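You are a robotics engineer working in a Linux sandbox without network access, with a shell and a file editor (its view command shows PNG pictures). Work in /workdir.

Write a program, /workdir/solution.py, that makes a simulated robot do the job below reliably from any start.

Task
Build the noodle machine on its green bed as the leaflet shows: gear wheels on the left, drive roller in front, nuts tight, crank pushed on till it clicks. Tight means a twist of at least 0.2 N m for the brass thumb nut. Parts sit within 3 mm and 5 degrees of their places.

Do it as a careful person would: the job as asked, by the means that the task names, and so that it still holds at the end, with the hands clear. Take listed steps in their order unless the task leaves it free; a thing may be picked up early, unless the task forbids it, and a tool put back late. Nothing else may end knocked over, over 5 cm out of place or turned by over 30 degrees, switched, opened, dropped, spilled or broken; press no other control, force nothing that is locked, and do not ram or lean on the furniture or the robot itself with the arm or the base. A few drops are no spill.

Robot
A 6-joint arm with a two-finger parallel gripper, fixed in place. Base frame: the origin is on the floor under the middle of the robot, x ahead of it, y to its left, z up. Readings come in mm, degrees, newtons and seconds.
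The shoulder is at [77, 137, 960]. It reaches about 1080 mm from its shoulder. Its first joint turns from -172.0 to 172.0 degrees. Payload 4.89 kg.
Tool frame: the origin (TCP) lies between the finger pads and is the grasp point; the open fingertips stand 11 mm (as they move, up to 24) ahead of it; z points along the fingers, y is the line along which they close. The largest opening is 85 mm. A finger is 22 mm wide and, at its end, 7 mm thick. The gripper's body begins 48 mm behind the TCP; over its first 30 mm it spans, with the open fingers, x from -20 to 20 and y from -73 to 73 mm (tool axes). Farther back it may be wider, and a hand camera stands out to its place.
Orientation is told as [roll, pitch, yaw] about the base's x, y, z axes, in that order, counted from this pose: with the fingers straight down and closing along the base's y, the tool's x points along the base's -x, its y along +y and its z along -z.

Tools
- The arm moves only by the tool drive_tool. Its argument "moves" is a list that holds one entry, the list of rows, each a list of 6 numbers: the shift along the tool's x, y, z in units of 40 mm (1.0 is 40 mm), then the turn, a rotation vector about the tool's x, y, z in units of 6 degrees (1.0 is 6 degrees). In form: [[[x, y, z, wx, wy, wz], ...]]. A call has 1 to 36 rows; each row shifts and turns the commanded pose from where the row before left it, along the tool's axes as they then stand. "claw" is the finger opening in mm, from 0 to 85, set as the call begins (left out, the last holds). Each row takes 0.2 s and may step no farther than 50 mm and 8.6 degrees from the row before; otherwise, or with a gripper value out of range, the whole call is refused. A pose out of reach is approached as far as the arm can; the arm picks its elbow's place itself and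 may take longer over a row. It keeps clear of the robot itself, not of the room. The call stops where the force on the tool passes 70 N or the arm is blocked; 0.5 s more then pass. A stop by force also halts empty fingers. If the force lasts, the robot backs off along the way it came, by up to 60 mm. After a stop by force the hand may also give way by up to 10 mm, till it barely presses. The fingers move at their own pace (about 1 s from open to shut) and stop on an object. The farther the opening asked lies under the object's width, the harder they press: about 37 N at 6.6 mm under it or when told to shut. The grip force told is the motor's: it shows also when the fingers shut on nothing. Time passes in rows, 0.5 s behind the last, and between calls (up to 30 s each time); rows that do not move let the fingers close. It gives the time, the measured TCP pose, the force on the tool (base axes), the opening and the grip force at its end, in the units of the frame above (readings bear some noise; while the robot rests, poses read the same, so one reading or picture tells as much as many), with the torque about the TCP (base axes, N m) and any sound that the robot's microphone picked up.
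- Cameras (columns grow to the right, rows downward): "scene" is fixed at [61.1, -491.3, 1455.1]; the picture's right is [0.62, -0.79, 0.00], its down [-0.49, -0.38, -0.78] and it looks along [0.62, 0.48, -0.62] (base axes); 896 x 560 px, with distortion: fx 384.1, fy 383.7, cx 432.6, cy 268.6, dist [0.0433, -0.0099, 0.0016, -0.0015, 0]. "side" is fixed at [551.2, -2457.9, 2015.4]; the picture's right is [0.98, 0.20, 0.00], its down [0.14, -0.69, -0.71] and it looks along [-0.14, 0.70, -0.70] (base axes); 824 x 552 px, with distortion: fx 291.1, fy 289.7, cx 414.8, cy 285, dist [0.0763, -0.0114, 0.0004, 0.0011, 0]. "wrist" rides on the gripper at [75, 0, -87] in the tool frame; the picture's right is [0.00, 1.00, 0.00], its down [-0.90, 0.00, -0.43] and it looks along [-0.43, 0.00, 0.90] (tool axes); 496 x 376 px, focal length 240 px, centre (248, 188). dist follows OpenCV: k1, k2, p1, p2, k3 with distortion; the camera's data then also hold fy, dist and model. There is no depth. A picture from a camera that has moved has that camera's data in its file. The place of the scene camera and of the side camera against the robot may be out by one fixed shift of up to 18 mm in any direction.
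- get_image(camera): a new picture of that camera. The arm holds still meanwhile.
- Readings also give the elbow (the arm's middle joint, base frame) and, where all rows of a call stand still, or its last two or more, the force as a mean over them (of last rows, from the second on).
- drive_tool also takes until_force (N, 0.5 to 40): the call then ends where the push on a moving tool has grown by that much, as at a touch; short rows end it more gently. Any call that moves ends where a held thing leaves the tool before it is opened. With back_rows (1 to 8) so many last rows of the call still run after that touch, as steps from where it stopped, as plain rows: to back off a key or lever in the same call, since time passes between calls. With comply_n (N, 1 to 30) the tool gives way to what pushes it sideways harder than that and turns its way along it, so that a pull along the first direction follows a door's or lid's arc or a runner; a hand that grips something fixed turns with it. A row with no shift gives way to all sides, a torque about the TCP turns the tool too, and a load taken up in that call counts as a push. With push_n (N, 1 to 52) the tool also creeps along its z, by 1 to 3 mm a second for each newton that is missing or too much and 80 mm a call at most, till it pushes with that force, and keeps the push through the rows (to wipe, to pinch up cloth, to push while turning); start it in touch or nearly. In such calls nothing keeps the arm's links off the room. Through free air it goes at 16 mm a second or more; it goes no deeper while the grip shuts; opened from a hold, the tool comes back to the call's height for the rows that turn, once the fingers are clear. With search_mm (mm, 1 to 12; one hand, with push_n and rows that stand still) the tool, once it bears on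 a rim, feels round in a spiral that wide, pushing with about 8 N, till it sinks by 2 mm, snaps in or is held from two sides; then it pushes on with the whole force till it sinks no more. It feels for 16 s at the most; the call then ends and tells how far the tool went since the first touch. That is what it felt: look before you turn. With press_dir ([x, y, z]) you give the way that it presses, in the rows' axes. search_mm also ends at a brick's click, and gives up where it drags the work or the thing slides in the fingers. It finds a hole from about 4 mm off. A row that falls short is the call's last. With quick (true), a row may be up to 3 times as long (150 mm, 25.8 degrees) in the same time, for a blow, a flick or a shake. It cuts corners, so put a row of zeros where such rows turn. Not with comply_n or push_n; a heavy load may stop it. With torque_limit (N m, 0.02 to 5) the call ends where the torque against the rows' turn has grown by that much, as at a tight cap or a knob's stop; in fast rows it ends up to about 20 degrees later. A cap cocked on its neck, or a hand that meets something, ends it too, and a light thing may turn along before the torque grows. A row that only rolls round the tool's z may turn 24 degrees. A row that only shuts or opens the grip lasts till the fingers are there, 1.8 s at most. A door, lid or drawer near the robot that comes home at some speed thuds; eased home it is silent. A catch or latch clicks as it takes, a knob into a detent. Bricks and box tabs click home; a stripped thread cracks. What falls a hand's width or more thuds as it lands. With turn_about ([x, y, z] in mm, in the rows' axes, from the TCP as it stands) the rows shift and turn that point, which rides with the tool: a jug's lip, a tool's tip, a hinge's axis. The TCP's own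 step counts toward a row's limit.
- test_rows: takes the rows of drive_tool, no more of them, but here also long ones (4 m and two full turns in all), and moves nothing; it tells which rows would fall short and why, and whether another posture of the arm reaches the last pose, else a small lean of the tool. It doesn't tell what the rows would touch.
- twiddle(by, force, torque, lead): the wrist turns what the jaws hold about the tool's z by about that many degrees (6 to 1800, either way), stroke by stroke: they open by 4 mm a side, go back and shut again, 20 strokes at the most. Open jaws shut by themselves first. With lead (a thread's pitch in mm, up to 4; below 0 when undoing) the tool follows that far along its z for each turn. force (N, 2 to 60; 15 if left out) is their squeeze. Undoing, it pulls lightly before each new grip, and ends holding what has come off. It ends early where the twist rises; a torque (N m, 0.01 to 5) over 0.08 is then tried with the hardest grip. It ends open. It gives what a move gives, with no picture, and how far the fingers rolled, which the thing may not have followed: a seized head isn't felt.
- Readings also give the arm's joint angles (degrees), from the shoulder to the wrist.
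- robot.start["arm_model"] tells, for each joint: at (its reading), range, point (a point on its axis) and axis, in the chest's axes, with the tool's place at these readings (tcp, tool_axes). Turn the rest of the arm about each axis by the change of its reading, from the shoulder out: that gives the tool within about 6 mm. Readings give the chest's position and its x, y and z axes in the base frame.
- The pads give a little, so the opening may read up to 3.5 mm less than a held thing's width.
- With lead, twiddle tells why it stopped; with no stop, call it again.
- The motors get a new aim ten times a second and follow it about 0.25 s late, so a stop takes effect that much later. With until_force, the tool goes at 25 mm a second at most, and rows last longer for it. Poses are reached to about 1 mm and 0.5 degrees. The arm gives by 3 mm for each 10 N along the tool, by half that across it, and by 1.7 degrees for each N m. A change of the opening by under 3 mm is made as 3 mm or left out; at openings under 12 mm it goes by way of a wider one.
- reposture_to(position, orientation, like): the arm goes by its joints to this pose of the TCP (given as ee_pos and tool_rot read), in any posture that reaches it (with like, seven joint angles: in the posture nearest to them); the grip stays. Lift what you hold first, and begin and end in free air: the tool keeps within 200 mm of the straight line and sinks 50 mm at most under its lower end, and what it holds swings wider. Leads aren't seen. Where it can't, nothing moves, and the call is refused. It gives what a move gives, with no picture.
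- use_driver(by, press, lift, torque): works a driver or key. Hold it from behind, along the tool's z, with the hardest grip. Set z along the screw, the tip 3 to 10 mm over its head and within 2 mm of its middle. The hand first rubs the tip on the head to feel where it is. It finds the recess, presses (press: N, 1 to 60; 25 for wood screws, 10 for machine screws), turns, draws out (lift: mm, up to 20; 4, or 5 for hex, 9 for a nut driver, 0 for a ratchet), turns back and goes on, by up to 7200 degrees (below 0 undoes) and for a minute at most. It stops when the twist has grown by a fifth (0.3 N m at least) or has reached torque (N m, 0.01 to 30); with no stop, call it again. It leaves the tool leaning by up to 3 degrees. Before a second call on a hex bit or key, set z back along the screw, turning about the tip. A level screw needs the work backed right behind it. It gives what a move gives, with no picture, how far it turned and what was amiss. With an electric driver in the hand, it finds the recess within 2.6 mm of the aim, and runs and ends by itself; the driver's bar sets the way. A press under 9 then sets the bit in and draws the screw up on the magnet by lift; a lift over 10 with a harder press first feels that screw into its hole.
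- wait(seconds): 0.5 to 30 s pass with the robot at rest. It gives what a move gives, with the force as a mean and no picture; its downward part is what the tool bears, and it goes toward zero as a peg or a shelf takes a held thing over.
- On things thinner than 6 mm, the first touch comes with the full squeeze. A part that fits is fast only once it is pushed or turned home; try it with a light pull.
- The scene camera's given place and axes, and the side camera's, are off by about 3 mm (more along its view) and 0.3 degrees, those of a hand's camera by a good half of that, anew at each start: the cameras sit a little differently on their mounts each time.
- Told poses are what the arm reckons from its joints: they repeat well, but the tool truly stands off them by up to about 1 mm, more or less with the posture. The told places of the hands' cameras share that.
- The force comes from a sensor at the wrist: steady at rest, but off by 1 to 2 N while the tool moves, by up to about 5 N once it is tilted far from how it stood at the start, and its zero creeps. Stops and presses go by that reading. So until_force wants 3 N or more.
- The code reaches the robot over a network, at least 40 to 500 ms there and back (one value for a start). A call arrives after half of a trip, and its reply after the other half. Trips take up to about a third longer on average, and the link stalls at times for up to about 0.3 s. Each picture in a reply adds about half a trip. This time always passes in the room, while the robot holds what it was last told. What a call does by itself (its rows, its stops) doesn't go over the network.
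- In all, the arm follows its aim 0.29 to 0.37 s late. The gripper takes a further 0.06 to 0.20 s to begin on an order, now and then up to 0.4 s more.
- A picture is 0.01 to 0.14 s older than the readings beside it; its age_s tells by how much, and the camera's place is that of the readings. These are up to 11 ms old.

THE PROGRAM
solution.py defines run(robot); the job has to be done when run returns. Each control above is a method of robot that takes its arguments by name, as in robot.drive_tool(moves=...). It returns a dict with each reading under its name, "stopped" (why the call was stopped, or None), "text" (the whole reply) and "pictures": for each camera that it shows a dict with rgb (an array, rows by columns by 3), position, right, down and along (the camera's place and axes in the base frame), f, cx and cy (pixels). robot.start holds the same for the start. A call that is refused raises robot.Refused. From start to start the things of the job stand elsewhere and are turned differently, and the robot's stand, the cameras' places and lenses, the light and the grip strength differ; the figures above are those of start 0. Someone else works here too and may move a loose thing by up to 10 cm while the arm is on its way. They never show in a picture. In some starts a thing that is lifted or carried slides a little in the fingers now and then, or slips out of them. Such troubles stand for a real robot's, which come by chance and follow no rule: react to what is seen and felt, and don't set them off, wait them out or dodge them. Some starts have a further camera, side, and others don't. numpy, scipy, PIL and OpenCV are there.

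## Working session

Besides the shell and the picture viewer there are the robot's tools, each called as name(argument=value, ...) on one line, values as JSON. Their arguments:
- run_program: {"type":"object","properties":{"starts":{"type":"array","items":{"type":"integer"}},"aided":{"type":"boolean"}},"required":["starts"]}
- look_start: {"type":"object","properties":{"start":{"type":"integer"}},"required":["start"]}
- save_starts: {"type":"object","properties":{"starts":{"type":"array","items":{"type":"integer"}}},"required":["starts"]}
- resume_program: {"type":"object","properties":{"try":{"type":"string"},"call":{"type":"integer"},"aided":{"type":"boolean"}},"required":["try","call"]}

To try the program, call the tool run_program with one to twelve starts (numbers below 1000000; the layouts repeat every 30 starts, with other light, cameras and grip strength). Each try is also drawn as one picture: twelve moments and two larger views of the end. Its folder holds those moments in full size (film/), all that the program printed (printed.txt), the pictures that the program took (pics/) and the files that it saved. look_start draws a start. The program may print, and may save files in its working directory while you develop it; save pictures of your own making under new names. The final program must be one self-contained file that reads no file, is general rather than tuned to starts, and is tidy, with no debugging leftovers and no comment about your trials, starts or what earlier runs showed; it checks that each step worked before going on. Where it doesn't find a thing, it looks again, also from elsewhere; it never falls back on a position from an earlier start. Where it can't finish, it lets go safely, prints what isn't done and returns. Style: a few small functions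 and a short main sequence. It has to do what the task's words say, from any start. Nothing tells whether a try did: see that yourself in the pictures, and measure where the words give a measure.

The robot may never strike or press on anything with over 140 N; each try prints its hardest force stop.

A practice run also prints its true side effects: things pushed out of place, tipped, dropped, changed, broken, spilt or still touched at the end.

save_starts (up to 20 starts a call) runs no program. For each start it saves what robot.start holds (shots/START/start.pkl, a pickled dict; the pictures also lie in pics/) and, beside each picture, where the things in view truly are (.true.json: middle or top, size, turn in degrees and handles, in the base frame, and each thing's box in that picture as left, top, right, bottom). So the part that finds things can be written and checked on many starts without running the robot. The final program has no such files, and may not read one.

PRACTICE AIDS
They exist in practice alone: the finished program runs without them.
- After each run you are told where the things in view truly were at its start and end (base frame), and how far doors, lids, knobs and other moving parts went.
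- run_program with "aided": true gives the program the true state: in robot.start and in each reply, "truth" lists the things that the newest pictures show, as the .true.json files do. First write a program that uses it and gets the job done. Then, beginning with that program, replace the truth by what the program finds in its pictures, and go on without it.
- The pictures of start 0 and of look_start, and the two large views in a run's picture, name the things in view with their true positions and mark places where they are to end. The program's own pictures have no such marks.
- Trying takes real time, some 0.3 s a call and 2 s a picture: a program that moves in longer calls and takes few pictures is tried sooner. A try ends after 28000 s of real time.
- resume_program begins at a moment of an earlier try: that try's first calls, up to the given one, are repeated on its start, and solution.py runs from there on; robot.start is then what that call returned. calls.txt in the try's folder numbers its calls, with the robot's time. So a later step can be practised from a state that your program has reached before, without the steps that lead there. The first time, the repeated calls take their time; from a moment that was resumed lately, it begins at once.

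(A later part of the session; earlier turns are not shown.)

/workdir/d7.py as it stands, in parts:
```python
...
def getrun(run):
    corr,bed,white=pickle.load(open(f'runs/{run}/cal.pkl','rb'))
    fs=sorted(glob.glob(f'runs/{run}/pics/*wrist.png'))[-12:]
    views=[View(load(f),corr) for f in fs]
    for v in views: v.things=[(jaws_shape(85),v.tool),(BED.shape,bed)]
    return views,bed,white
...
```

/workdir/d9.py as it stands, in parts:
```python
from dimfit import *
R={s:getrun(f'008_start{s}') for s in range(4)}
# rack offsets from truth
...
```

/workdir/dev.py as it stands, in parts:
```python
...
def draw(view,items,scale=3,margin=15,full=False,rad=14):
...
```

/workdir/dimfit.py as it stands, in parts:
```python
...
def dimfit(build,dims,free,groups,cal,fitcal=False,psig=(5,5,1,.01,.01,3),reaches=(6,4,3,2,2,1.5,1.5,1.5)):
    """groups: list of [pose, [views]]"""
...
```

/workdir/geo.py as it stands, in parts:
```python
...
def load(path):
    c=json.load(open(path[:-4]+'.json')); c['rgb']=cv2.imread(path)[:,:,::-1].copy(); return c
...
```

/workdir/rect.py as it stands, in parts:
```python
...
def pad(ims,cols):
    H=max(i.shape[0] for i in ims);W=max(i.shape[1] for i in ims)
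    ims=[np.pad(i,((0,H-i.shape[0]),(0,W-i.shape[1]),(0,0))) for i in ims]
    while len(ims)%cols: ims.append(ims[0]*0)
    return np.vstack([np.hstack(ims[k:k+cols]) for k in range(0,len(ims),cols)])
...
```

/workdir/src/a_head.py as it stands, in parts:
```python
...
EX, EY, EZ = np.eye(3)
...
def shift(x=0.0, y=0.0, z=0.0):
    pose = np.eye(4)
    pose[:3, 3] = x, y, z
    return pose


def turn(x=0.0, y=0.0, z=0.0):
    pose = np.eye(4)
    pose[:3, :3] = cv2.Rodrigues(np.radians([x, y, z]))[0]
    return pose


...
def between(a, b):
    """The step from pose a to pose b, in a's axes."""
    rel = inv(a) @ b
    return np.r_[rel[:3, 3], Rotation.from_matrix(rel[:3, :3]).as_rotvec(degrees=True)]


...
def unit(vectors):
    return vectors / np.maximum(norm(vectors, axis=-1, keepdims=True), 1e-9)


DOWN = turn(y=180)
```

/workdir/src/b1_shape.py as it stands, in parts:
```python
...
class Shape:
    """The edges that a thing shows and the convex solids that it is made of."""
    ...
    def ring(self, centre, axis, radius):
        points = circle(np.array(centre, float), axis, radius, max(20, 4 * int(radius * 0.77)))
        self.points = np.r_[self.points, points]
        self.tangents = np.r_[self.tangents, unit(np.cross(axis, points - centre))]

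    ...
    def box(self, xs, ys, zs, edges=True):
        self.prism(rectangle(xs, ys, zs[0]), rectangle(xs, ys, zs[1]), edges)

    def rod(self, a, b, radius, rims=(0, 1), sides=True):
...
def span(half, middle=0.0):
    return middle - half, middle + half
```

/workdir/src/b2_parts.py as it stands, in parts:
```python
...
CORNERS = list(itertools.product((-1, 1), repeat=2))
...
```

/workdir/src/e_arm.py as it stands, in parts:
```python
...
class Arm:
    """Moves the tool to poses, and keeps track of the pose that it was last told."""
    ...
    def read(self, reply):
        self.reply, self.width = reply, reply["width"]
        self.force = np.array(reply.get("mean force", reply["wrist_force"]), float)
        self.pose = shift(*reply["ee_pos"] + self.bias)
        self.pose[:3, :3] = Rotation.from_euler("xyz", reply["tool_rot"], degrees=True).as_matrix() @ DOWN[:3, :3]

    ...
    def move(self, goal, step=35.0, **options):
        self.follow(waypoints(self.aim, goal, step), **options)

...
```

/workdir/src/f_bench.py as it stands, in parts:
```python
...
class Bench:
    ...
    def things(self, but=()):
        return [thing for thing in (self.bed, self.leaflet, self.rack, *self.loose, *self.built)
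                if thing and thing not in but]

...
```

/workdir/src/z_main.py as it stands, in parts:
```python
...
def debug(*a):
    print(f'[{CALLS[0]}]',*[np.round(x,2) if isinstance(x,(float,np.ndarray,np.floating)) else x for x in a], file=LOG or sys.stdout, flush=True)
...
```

View /workdir/v/a.png

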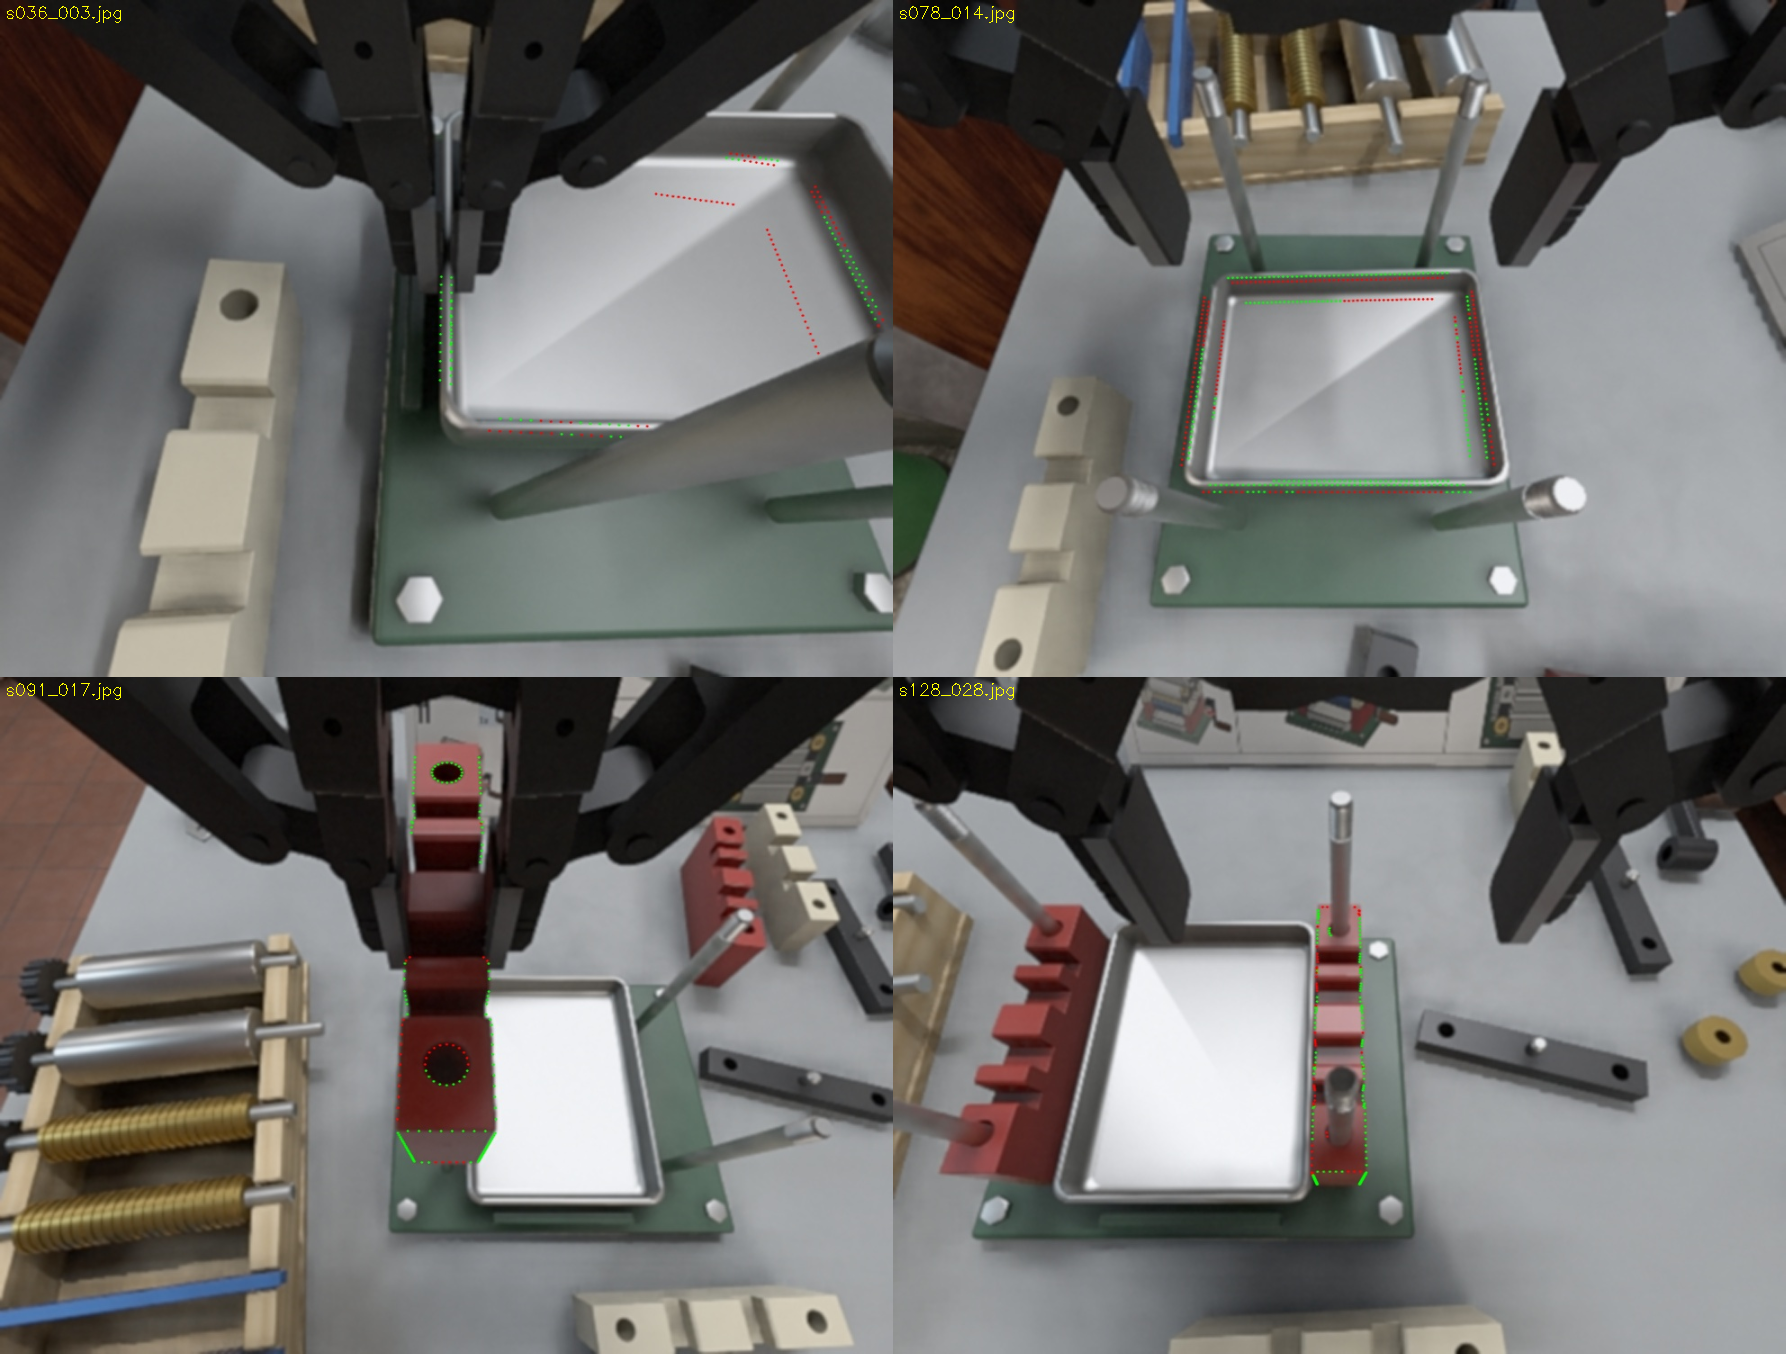

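```bash
cd /workdir; cat > exp.py <<'EOF'
r=robot.get_image(camera='scene')
for t in r['truth']['things'] if isinstance(r['truth'],dict) else r['truth']:
    if 'pan' in t['name'] or 'cheek' in t['name']: print(t)
print(r.keys())
EOF
python3 -c "
import json
d=json.load(open('/workdir/shots/0/pics/000_scene.true.json')); print({k:v for k,v in d.items() if k!='things'})
for t in d['things'][:4]: print(t)"
```

```text
{'time_s': 0.0}
{'name': 'flour pan', 'centre': [772.0, -282.0, 751.0], 'size': [108.0, 139.0, 22.0], 'yaw': -43.0, 'tilt': 0, 'foot_top_z': [740.0, 762.0], 'box': [516, 293, 578, 343]}
{'name': 'side cheek', 'centre': [430.0, -232.0, 768.0], 'size': [120.0, 20.0, 55.0], 'yaw': 109.0, 'tilt': 0, 'foot_top_z': [740.0, 795.0], 'box': [418, 377, 479, 419]}
{'name': 'bearing block', 'centre': [530.0, -99.0, 760.0], 'size': [120.0, 20.0, 40.0], 'yaw': 47.0, 'tilt': 0, 'foot_top_z': [740.0, 780.0], 'box': [419, 314, 435, 365]}
{'name': 'top bar', 'centre': [547.0, -263.0, 752.0], 'size': [120.0, 20.0, 25.0], 'yaw': 30.0, 'tilt': 0, 'foot_top_z': [740.0, 765.0], 'box': [485, 349, 497, 399]}
```

resume_program(try="009_start0", call=128, aided=true)

```text
start 0: the program ran to its end; ended at 250 s after 1 calls; force stops 0; side effects: none; picture: runs/010_start0/film.png
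truly, at the start (base frame, mm): flour pan middle [772.0, -282.0, 751.0], turned -43.0 degrees; side cheek middle [430.0, -232.0, 768.0], turned 109.0 degrees; bearing block middle [530.0, -99.0, 760.0], turned 47.0 degrees; top bar middle [547.0, -263.0, 752.0], turned 30.0 degrees; side cheek middle [665.0, -341.0, 768.0], turned -53.0 degrees; bearing block middle [642.0, -411.0, 760.0], turned -47.0 degrees; top bar middle [571.0, -402.0, 752.0], turned -42.0 degrees; noodle comb middle [714.0, 117.0, 773.0], turned -128.0 degrees; noodle comb middle [740.0, 97.0, 773.0], turned -128.0 degrees; grooved roller middle [773.0, 77.0, 780.0], turned -38.0 degrees; grooved roller middle [809.0, 50.0, 780.0], turned -38.0 degrees; long drive roller middle [843.0, 12.0, 780.0], turned -38.0 degrees; short smooth roller middle [891.0, -13.0, 780.0], turned -38.0 degrees; dough hopper middle [1065.0, -174.0, 760.0], turned 104.0 degrees; brass thumb nut middle [379.0, -301.0, 748.0], turned -157.0 degrees; brass thumb nut middle [479.0, -341.0, 748.0], turned -160.0 degrees
truly, at the end (base frame, mm): flour pan middle [663.0, -139.0, 769.0], turned 45.0 degrees; side cheek middle [708.0, -92.0, 782.0], turned 135.0 degrees; bearing block middle [530.0, -99.0, 760.0], turned 47.0 degrees; top bar middle [547.0, -263.0, 752.0], turned 30.0 degrees; side cheek middle [615.0, -185.0, 782.0], turned -45.0 degrees; bearing block middle [642.0, -411.0, 760.0], turned -47.0 degrees; top bar middle [571.0, -402.0, 752.0], turned -42.0 degrees; noodle comb middle [714.0, 117.0, 773.0], turned -128.0 degrees; noodle comb middle [740.0, 97.0, 773.0], turned -128.0 degrees; grooved roller middle [773.0, 77.0, 780.0], turned -38.0 degrees; grooved roller middle [809.0, 50.0, 780.0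], turned -38.0 degrees; long drive roller middle [843.0, 12.0, 780.0], turned -38.0 degrees; short smooth roller middle [891.0, -13.0, 780.0], turned -38.0 degrees; dough hopper middle [1065.0, -174.0, 760.0], turned 104.0 degrees; brass thumb nut middle [379.0, -301.0, 748.0], turned -157.0 degrees; brass thumb nut middle [479.0, -341.0, 748.0], turned -160.0 degrees
{'name': 'flour pan', 'centre': [663.0, -139.0, 769.0], 'size': [108.0, 139.0, 22.0], 'yaw': 45.0, 'tilt': 3, 'foot_top_z': [754.0, 783.0]}
{'name': 'side cheek', 'centre': [708.0, -92.0, 782.0], 'size': [120.0, 20.0, 55.0], 'yaw': 135.0, 'tilt': 0, 'foot_top_z': [754.0, 809.0]}
{'name': 'side cheek', 'centre': [615.0, -185.0, 782.0], 'size': [120.0, 20.0, 55.0], 'yaw': -45.0, 'tilt': 0, 'foot_top_z': [754.0, 809.0]}
dict_keys(['stopped', 'text', 'taken', 'truth', 'pictures'])
real 1
```

```bash
cd /workdir; ls runs/009_start0/pics | grep wrist.png | tr '\n' ' '; python3 - <<'EOF'
import cv2,numpy as np,glob
fs=sorted(glob.glob('/workdir/runs/009_start0/pics/*wrist.png'))
def g(i,c,k): 
    a=cv2.imread(fs[i])[::-1,::-1][c[1]:c[3],c[0]:c[2]]; a=(255*(a/255.)**0.7).astype(np.uint8); return cv2.resize(a,None,fx=k,fy=k,interpolation=cv2.INTER_CUBIC)
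from rect import pad
cv2.imwrite('/workdir/v/a.png',pad([g(2,(150,130,350,330),4.5),g(15,(190,130,390,370),3.7),g(3,(130,110,380,340),3.6),g(-1,(30,200,300,330),3.3)],2))
EOF
```

```text
000_wrist.png 002_wrist.png 005_wrist.png 007_wrist.png 010_wrist.png 012_wrist.png 015_wrist.png 017_wrist.png 020_wrist.png 022_wrist.png 025_wrist.png 027_wrist.png 030_wrist.png 033_wrist.png 043_wrist.png 046_wrist.png 053_wrist.png 066_wrist.png 077_wrist.png 088_wrist.png 097_wrist.png 100_wrist.png 110_wrist.png 112_wrist.png 121_wrist.png 132_wrist.png 135_wrist.png 142_wrist.png 145_wrist.png 155_wrist.png 
```

View /workdir/v/a.png

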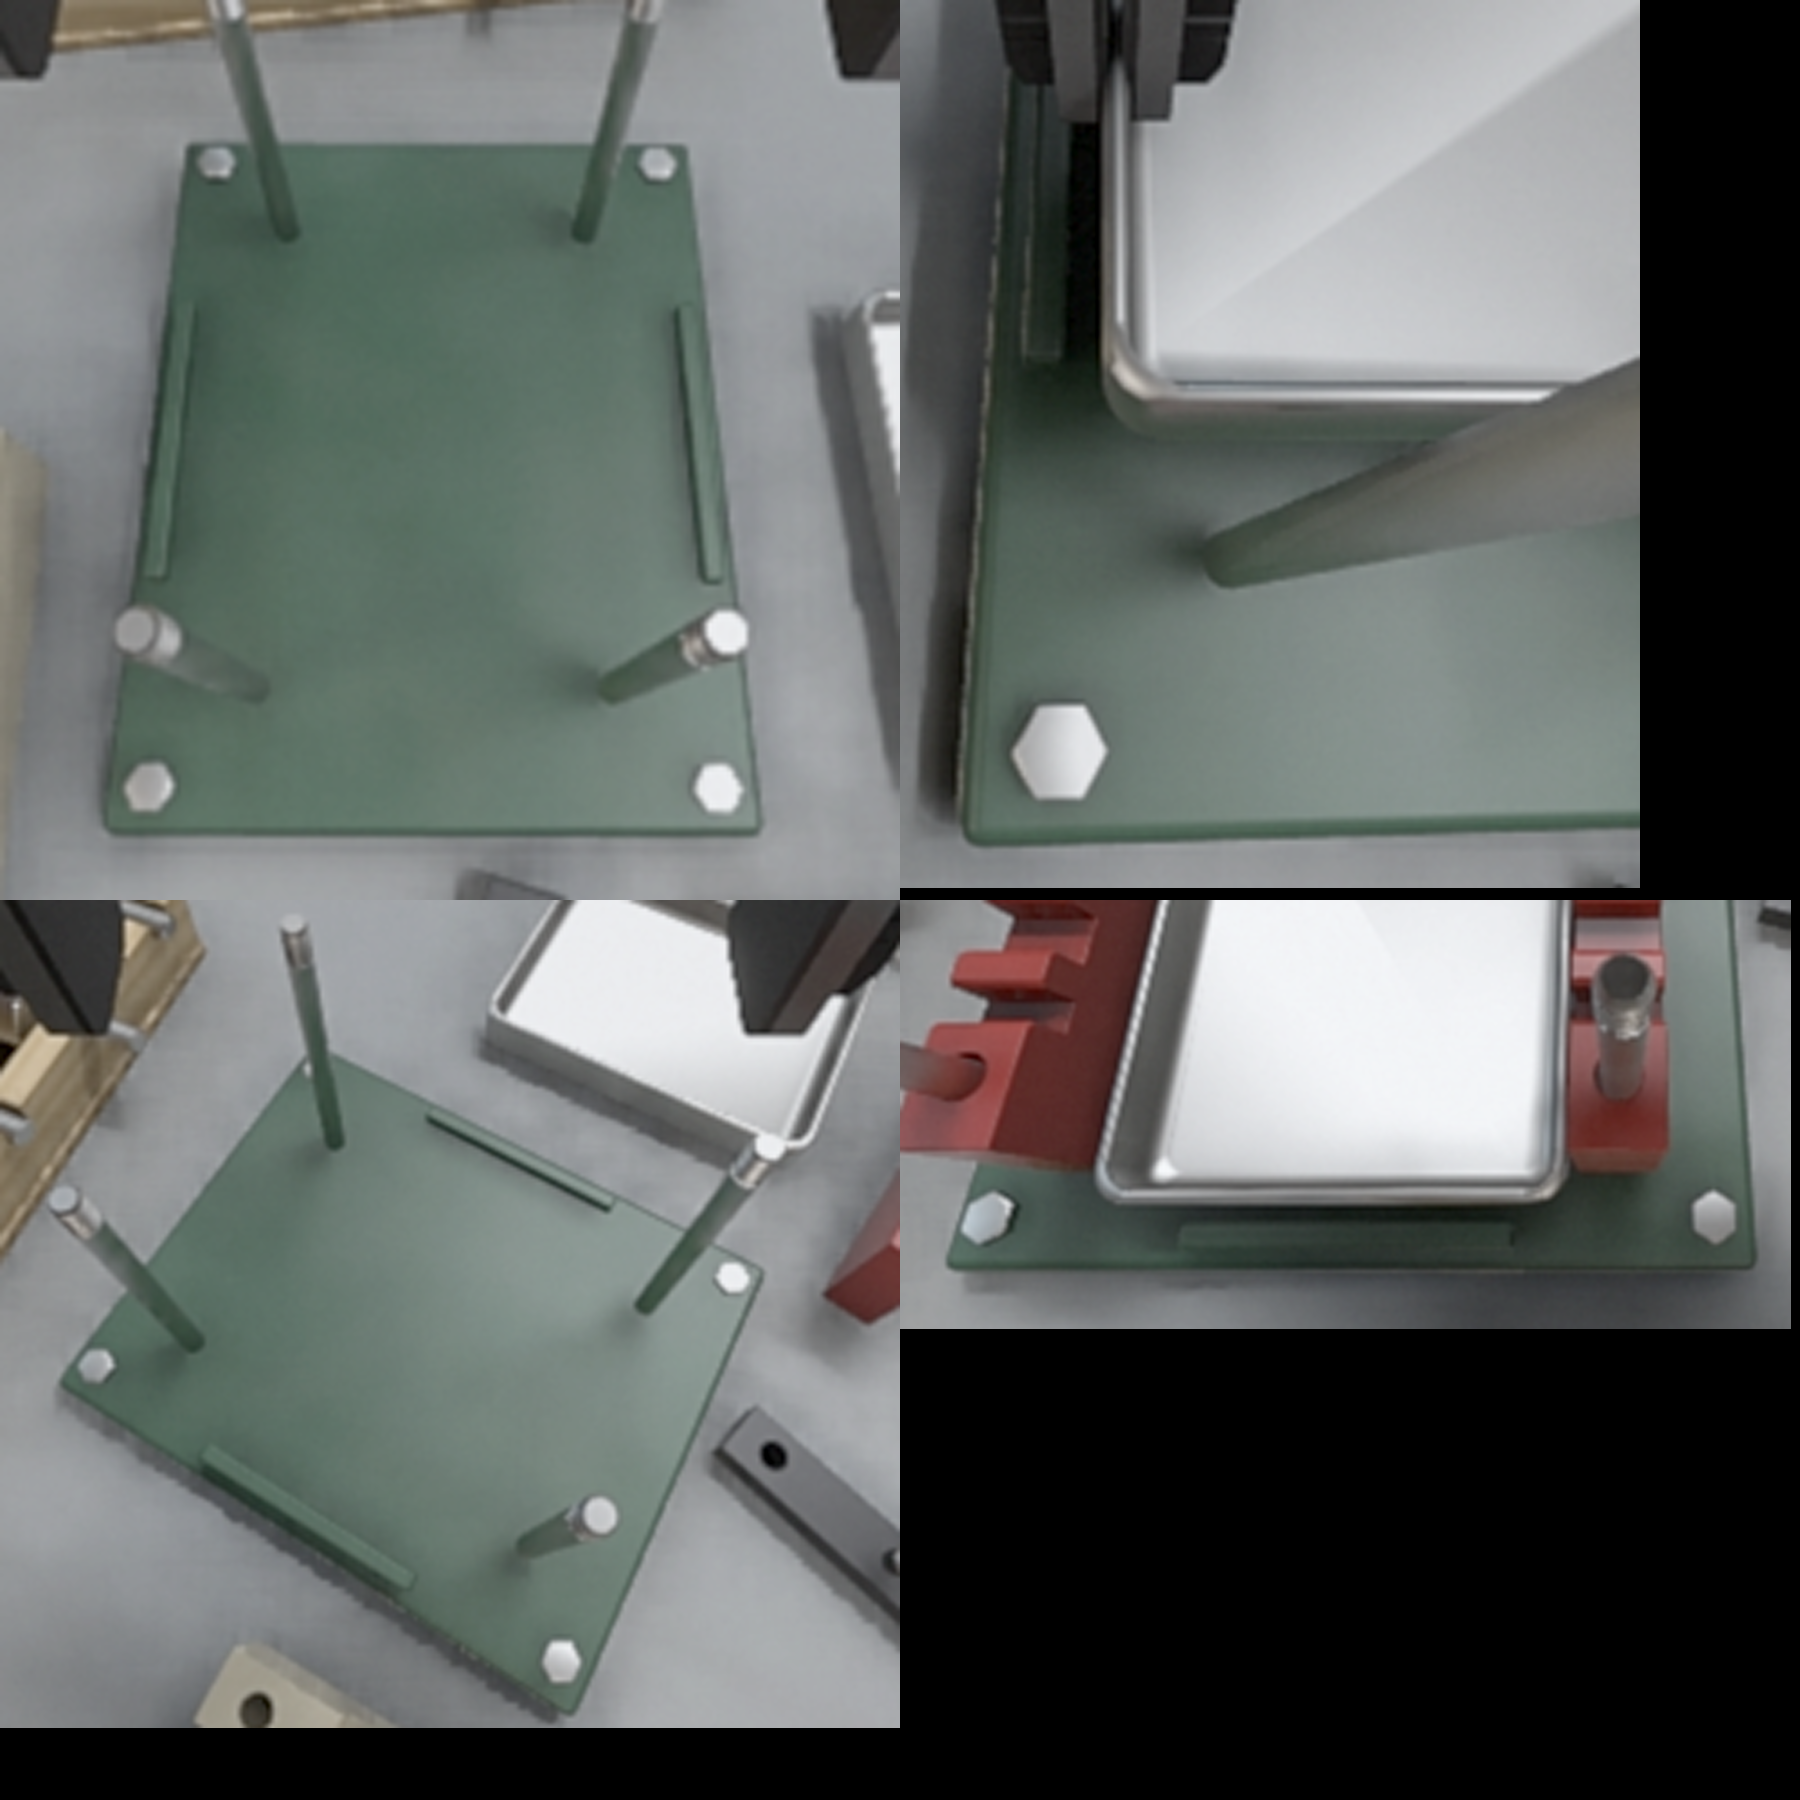

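```bash
cd /workdir; cat > d10.py <<'EOF'
from dimfit import *
def bed(a,b,e,top,pr,tr,bx,by,bz,rx,yi,yo,rh,px,py):
    s=Shape()
    def L(p,q,n):
        p,q=np.array(p,float),np.array(q,float); t=np.linspace(.05,.95,n)[:,None]
        s.points=np.r_[s.points,p+t*(q-p)]; s.tangents=np.r_[s.tangents,np.tile(unit(q-p),(n,1))]
    s.box(span(a),span(b),(-12,e),edges=False)
    for i in (-1,1):
        L((-a,i*b,e),(a,i*b,e),60); L((i*a,-b,e),(i*a,b,e),50)
        s.box(span(rx),sorted((i*yi,i*yo)),(-3,rh),edges=False)
        for y,z in ((yi,rh),(yo,rh),(yi,0)): L((-rx,i*y,z),(rx,i*y,z),25)
        for j in (-1,1): L((j*rx,i*yi,rh),(j*rx,i*yo,rh),3)
    for i,j in CORNERS:
        s.rod((i*px,j*py,0),(i*px,j*py,121.3),pr,rims=()); s.ring((i*px,j*py,top),EZ,tr); s.ring((i*bx,j*by,bz),EZ,5.25)
    return s
G=[]
for s in range(4):
    views,b,white=getrun(f'008_start{s}')
    for v in views: v.things=v.things[:1]
    b=b.copy(); b[2,3]=754
    G.append([b,[views[i] for i in (1,2,3,4)]])
D=dict(a=100,b=82,e=-2.5,top=123,pr=3.8,tr=3,bx=89,by=70,bz=3,rx=40,yi=72,yo=77,rh=6,px=66,py=46)
out,_=dimfit(bed,D,list(D),G,np.zeros(6),psig=(1,1,.01,.01,.01,2),reaches=(3,2,2,1.5,1.5,1.5))
cv2.imwrite('v/a.png',pad([draw(v,[(s,p)],3,rad=10) for v,s,p in out[0:2]],2))
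EOF
python3 d10.py
```

```text
bed inl 0.83 rms 0.16 a=99.85(0.02) b=81.87(0.03) e=-2.11(0.08) top=122.61(0.05) pr=3.72(0.01) tr=2.96(0.02) bx=88.93(0.04) by=69.98(0.04) bz=3.31(0.12) rx=38.89(0.10) yi=71.41(0.03) yo=76.32(0.04) rh=6.79(0.11) px=66.03(0.01) py=46.03(0.01)
  pose [ 661.65 -137.28  754.  ] -134.94 [ 0. -0.]
  pose [465.42 319.48 754.  ] -90.14 [0. 0.]
  pose [661.2  -67.26 754.  ] -135.06 [0. 0.]
  pose [ 661.36 -137.24  754.  ] -135.06 [ 0. -0.]
```

View /workdir/v/a.png

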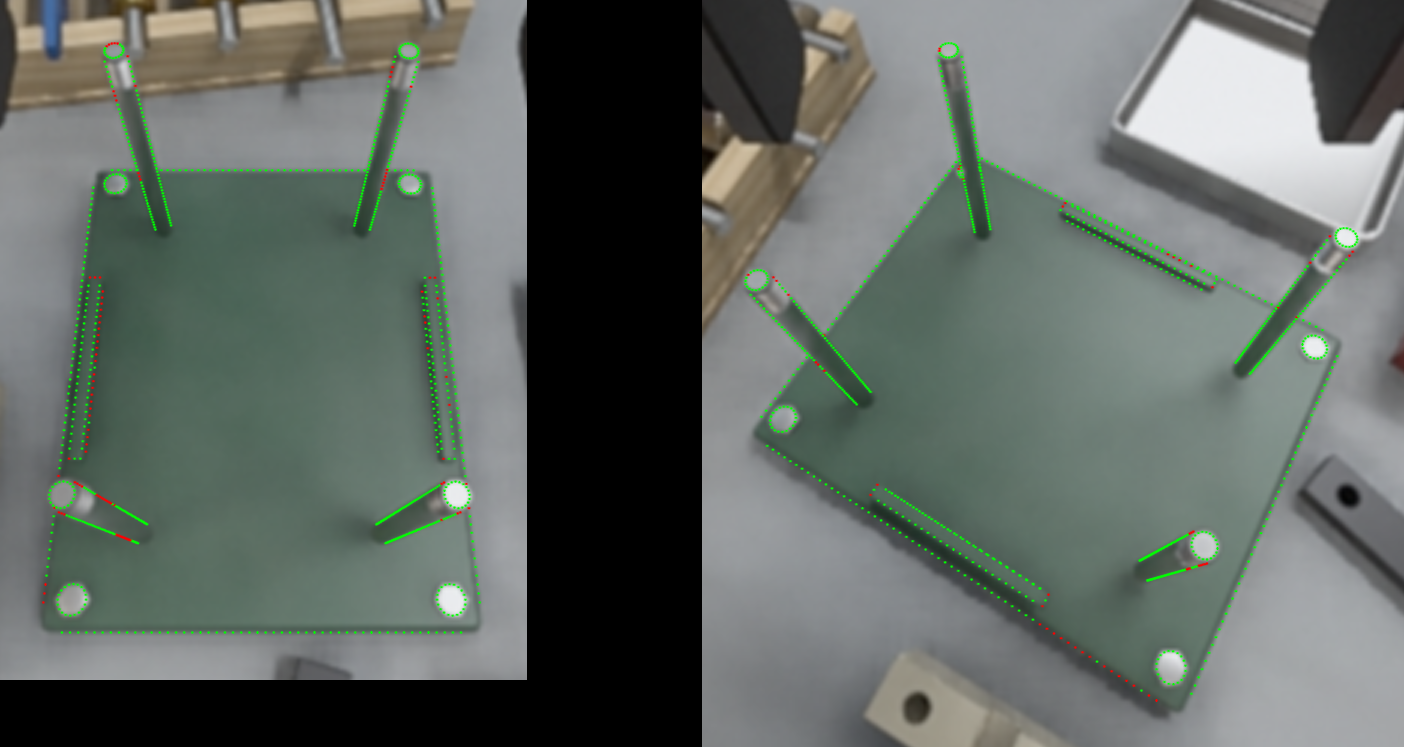

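```bash
cd /workdir; for d in runs/008_* runs/009*; do stat -c '%y %n' $d/cal.pkl $d/film.png $d/solution.py $d/pics/002_wrist.png 2>/dev/null; done | cut -c12-19,36-; stat -c '%y %n' runs/009*/s*.jpg runs/009*/state* | cut -c12-19,36- | sort | head -12; nproc
```

```text
02:40:28 runs/008_start0/cal.pkl
00:00:00 runs/008_start0/film.png
02:39:51 runs/008_start0/solution.py
00:00:00 runs/008_start0/pics/002_wrist.png
02:40:34 runs/008_start1/cal.pkl
00:00:00 runs/008_start1/film.png
02:39:51 runs/008_start1/solution.py
00:00:00 runs/008_start1/pics/002_wrist.png
02:40:32 runs/008_start2/cal.pkl
00:00:00 runs/008_start2/film.png
02:39:51 runs/008_start2/solution.py
00:00:00 runs/008_start2/pics/002_wrist.png
02:40:34 runs/008_start3/cal.pkl
00:00:00 runs/008_start3/film.png
02:39:51 runs/008_start3/solution.py
00:00:00 runs/008_start3/pics/002_wrist.png
00:00:00 runs/009_start0/film.png
02:50:39 runs/009_start0/solution.py
00:00:00 runs/009_start0/pics/002_wrist.png
02:51:47 runs/009_start0/state24.pkl
02:52:09 runs/009_start0/s026_001.jpg
02:52:24 runs/009_start0/s034_002.jpg
02:52:39 runs/009_start0/s036_003.jpg
02:52:39 runs/009_start0/s036_004.jpg
02:52:55 runs/009_start0/s042_005.jpg
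02:52:55 runs/009_start0/s042_006.jpg
02:53:20 runs/009_start0/s052_007.jpg
02:53:20 runs/009_start0/s052_008.jpg
02:53:43 runs/009_start0/s061_009.jpg
02:53:43 runs/009_start0/s061_010.jpg
02:54:06 runs/009_start0/s070_011.jpg
2
```

```bash
cd /workdir; cat > exp.py <<'EOF'
arm=Arm(robot)
arm.move(shift(600,-100,950)@turn(z=20)@DOWN)
cmd=np.zeros(6); p0=arm.pose
def go(step,still=2):
    global cmd
    step=np.array(step,float); cmd=cmd+step
    r=robot.drive_tool(moves=[[(step/(40,40,40,6,6,6)).tolist()]+[[0]*6]*still]); arm.read(r)
    debug(step,'err',between(p0,arm.pose)-cmd)
for k in [0,.1,.1,.1,.1,.1,-.1,-.1,-.1,-.1,-.1,.5,.5,-.5,-.5,2,-2]: go([k*2,0,0,0,0,k])
for k in [.2,.2,.2,-.2,-.2,-.2,1,-1]: go([0,k*2,k*2,k,k,0])
for k in [10,10,-10,-10]: go([0,0,k,0,0,0])
go([0,0,10,0,0,0],0);go([0,0,-10,0,0,0],0);go([0,0,10,0,0,0],1);go([0,0,-10,0,0,0],1)
EOF
```

```text
(no output)
```

run_program(starts=[0])

```text
start 0: the program ran to its end; ended at 46 s after 34 calls; force stops 0; side effects: none; picture: runs/011_start0/film.png
truly, at the start (base frame, mm): flour pan middle [772.0, -282.0, 751.0], turned -43.0 degrees; side cheek middle [430.0, -232.0, 768.0], turned 109.0 degrees; bearing block middle [530.0, -99.0, 760.0], turned 47.0 degrees; top bar middle [547.0, -263.0, 752.0], turned 30.0 degrees; side cheek middle [665.0, -341.0, 768.0], turned -53.0 degrees; bearing block middle [642.0, -411.0, 760.0], turned -47.0 degrees; top bar middle [571.0, -402.0, 752.0], turned -42.0 degrees; noodle comb middle [714.0, 117.0, 773.0], turned -128.0 degrees; noodle comb middle [740.0, 97.0, 773.0], turned -128.0 degrees; grooved roller middle [773.0, 77.0, 780.0], turned -38.0 degrees; grooved roller middle [809.0, 50.0, 780.0], turned -38.0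 degrees; long drive roller middle [843.0, 12.0, 780.0], turned -38.0 degrees; short smooth roller middle [891.0, -13.0, 780.0], turned -38.0 degrees; dough hopper middle [1065.0, -174.0, 760.0], turned 104.0 degrees; brass thumb nut middle [379.0, -301.0, 748.0], turned -157.0 degrees; brass thumb nut middle [479.0, -341.0, 748.0], turned -160.0 degrees
truly, at the end (base frame, mm): flour pan middle [772.0, -282.0, 751.0], turned -43.0 degrees; side cheek middle [430.0, -232.0, 768.0], turned 109.0 degrees; bearing block middle [530.0, -99.0, 760.0], turned 47.0 degrees; top bar middle [547.0, -263.0, 752.0], turned 30.0 degrees; side cheek middle [665.0, -341.0, 768.0], turned -53.0 degrees; bearing block middle [642.0, -411.0, 760.0], turned -47.0 degrees; top bar middle [571.0, -402.0, 752.0], turned -42.0 degrees; noodle comb middle [714.0, 117.0, 773.0], turned -128.0 degrees; noodle comb middle [740.0, 97.0, 773.0], turned -128.0 degrees; grooved roller middle [773.0, 77.0, 780.0], turned -38.0 degrees; grooved roller middle [809.0, 50.0, 780.0], turned -38.0 degrees; long drive roller middle [843.0, 12.0, 780.0], turned -38.0 degrees; short smooth roller middle [891.0, -13.0, 780.0], turned -38.0 degrees; dough hopper middle [1065.0, -174.0, 760.0], turned 104.0 degrees; brass thumb nut middle [379.0, -301.0, 748.0], turned -157.0 degrees; brass thumb nut middle [479.0, -341.0, 748.0], turned -160.0 degrees
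real 42
```

```bash
cd /workdir; cat runs/011*/log.txt
```

```text
[2] [0. 0. 0. 0. 0. 0.] err [0.06 0.13 0.   0.   0.   0.1 ]
[3] [0.2 0.  0.  0.  0.  0.1] err [-0.14  0.13  0.    0.    0.   -0.  ]
[4] [0.2 0.  0.  0.  0.  0.1] err [-0.34  0.13  0.    0.    0.   -0.1 ]
[5] [0.2 0.  0.  0.  0.  0.1] err [ 0.22  0.09  0.    0.    0.   -0.2 ]
[6] [0.2 0.  0.  0.  0.  0.1] err [ 0.02  0.09  0.    0.    0.   -0.3 ]
[7] [0.2 0.  0.  0.  0.  0.1] err [-0.27  0.05  0.    0.    0.    0.1 ]
[8] [-0.2  0.   0.   0.   0.  -0.1] err [-0.07  0.05  0.    0.    0.    0.2 ]
[9] [-0.2  0.   0.   0.   0.  -0.1] err [0.13 0.05 0.   0.   0.   0.3 ]
[10] [-0.2  0.   0.   0.   0.  -0.1] err [ 0.33  0.05 -0.1   0.    0.   -0.1 ]
[11] [-0.2  0.   0.   0.   0.  -0.1] err [ 0.53  0.05 -0.1   0.    0.   -0.  ]
[12] [-0.2  0.   0.   0.   0.  -0.1] err [ 0.73  0.05 -0.1   0.    0.    0.1 ]
[13] [1.  0.  0.  0.  0.  0.5] err [-0.27  0.05 -0.1   0.    0.    0.1 ]
[14] [1.  0.  0.  0.  0.  0.5] err [-0.16 -0.08  0.    0.   -0.   -0.  ]
[15] [-1.   0.   0.   0.   0.  -0.5] err [-0.09  0.12 -0.3   0.    0.   -0.  ]
[16] [-1.   0.   0.   0.   0.  -0.5] err [ 0.91  0.12 -0.3   0.   -0.    0.  ]
[17] [4. 0. 0. 0. 0. 2.] err [ 0.17  0.24 -0.4   0.    0.    0.2 ]
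[18] [-4.  0.  0.  0.  0. -2.] err [ 0.5   0.08 -0.2   0.   -0.    0.  ]
[19] [0.  0.4 0.4 0.2 0.2 0. ] err [ 0.6  -0.29 -0.6  -0.2  -0.2   0.  ]
[20] [0.  0.4 0.4 0.2 0.2 0. ] err [ 0.32  0.06 -0.   -0.2  -0.   -0.  ]
[21] [0.  0.4 0.4 0.2 0.2 0. ] err [ 0.32 -0.34 -0.5   0.1  -0.3  -0.  ]
[22] [ 0.  -0.4 -0.4 -0.2 -0.2  0. ] err [ 0.32  0.06 -0.1   0.2  -0.1  -0.  ]
[23] [ 0.  -0.4 -0.4 -0.2 -0.2  0. ] err [ 0.36  0.37  0.3  -0.    0.2  -0.  ]
[24] [ 0.  -0.4 -0.4 -0.2 -0.2  0. ] err [ 0.03 -0.09 -0.4  -0.   -0.    0.  ]
[25] [0. 2. 2. 1. 1. 0.] err [ 0.62 -0.5  -0.6  -0.   -0.1   0.09]
[26] [ 0. -2. -2. -1. -1.  0.] err [ 0.5   0.39 -0.5   0.2   0.1   0.1 ]
[27] [ 0.  0. 10.  0.  0.  0.] err [ 0.43  0.58 -0.1   0.2   0.1   0.1 ]
[28] [ 0.  0. 10.  0.  0.  0.] err [ 0.52  0.62 -0.1   0.2   0.1   0.1 ]
[29] [  0.   0. -10.   0.   0.   0.] err [ 0.65  0.56 -0.2   0.2   0.1   0.1 ]
[30] [  0.   0. -10.   0.   0.   0.] err [ 0.53  0.3  -0.4   0.2   0.1   0.1 ]
[31] [ 0.  0. 10.  0.  0.  0.] err [0.37 0.45 0.2  0.2  0.2  0.1 ]
[32] [  0.   0. -10.   0.   0.   0.] err [ 0.43  0.58 -0.2   0.2   0.1   0.1 ]
[33] [ 0.  0. 10.  0.  0.  0.] err [0.56 0.52 0.   0.2  0.1  0.1 ]
[34] [  0.   0. -10.   0.   0.   0.] err [0.4  0.36 0.   0.2  0.1  0.1 ]
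```

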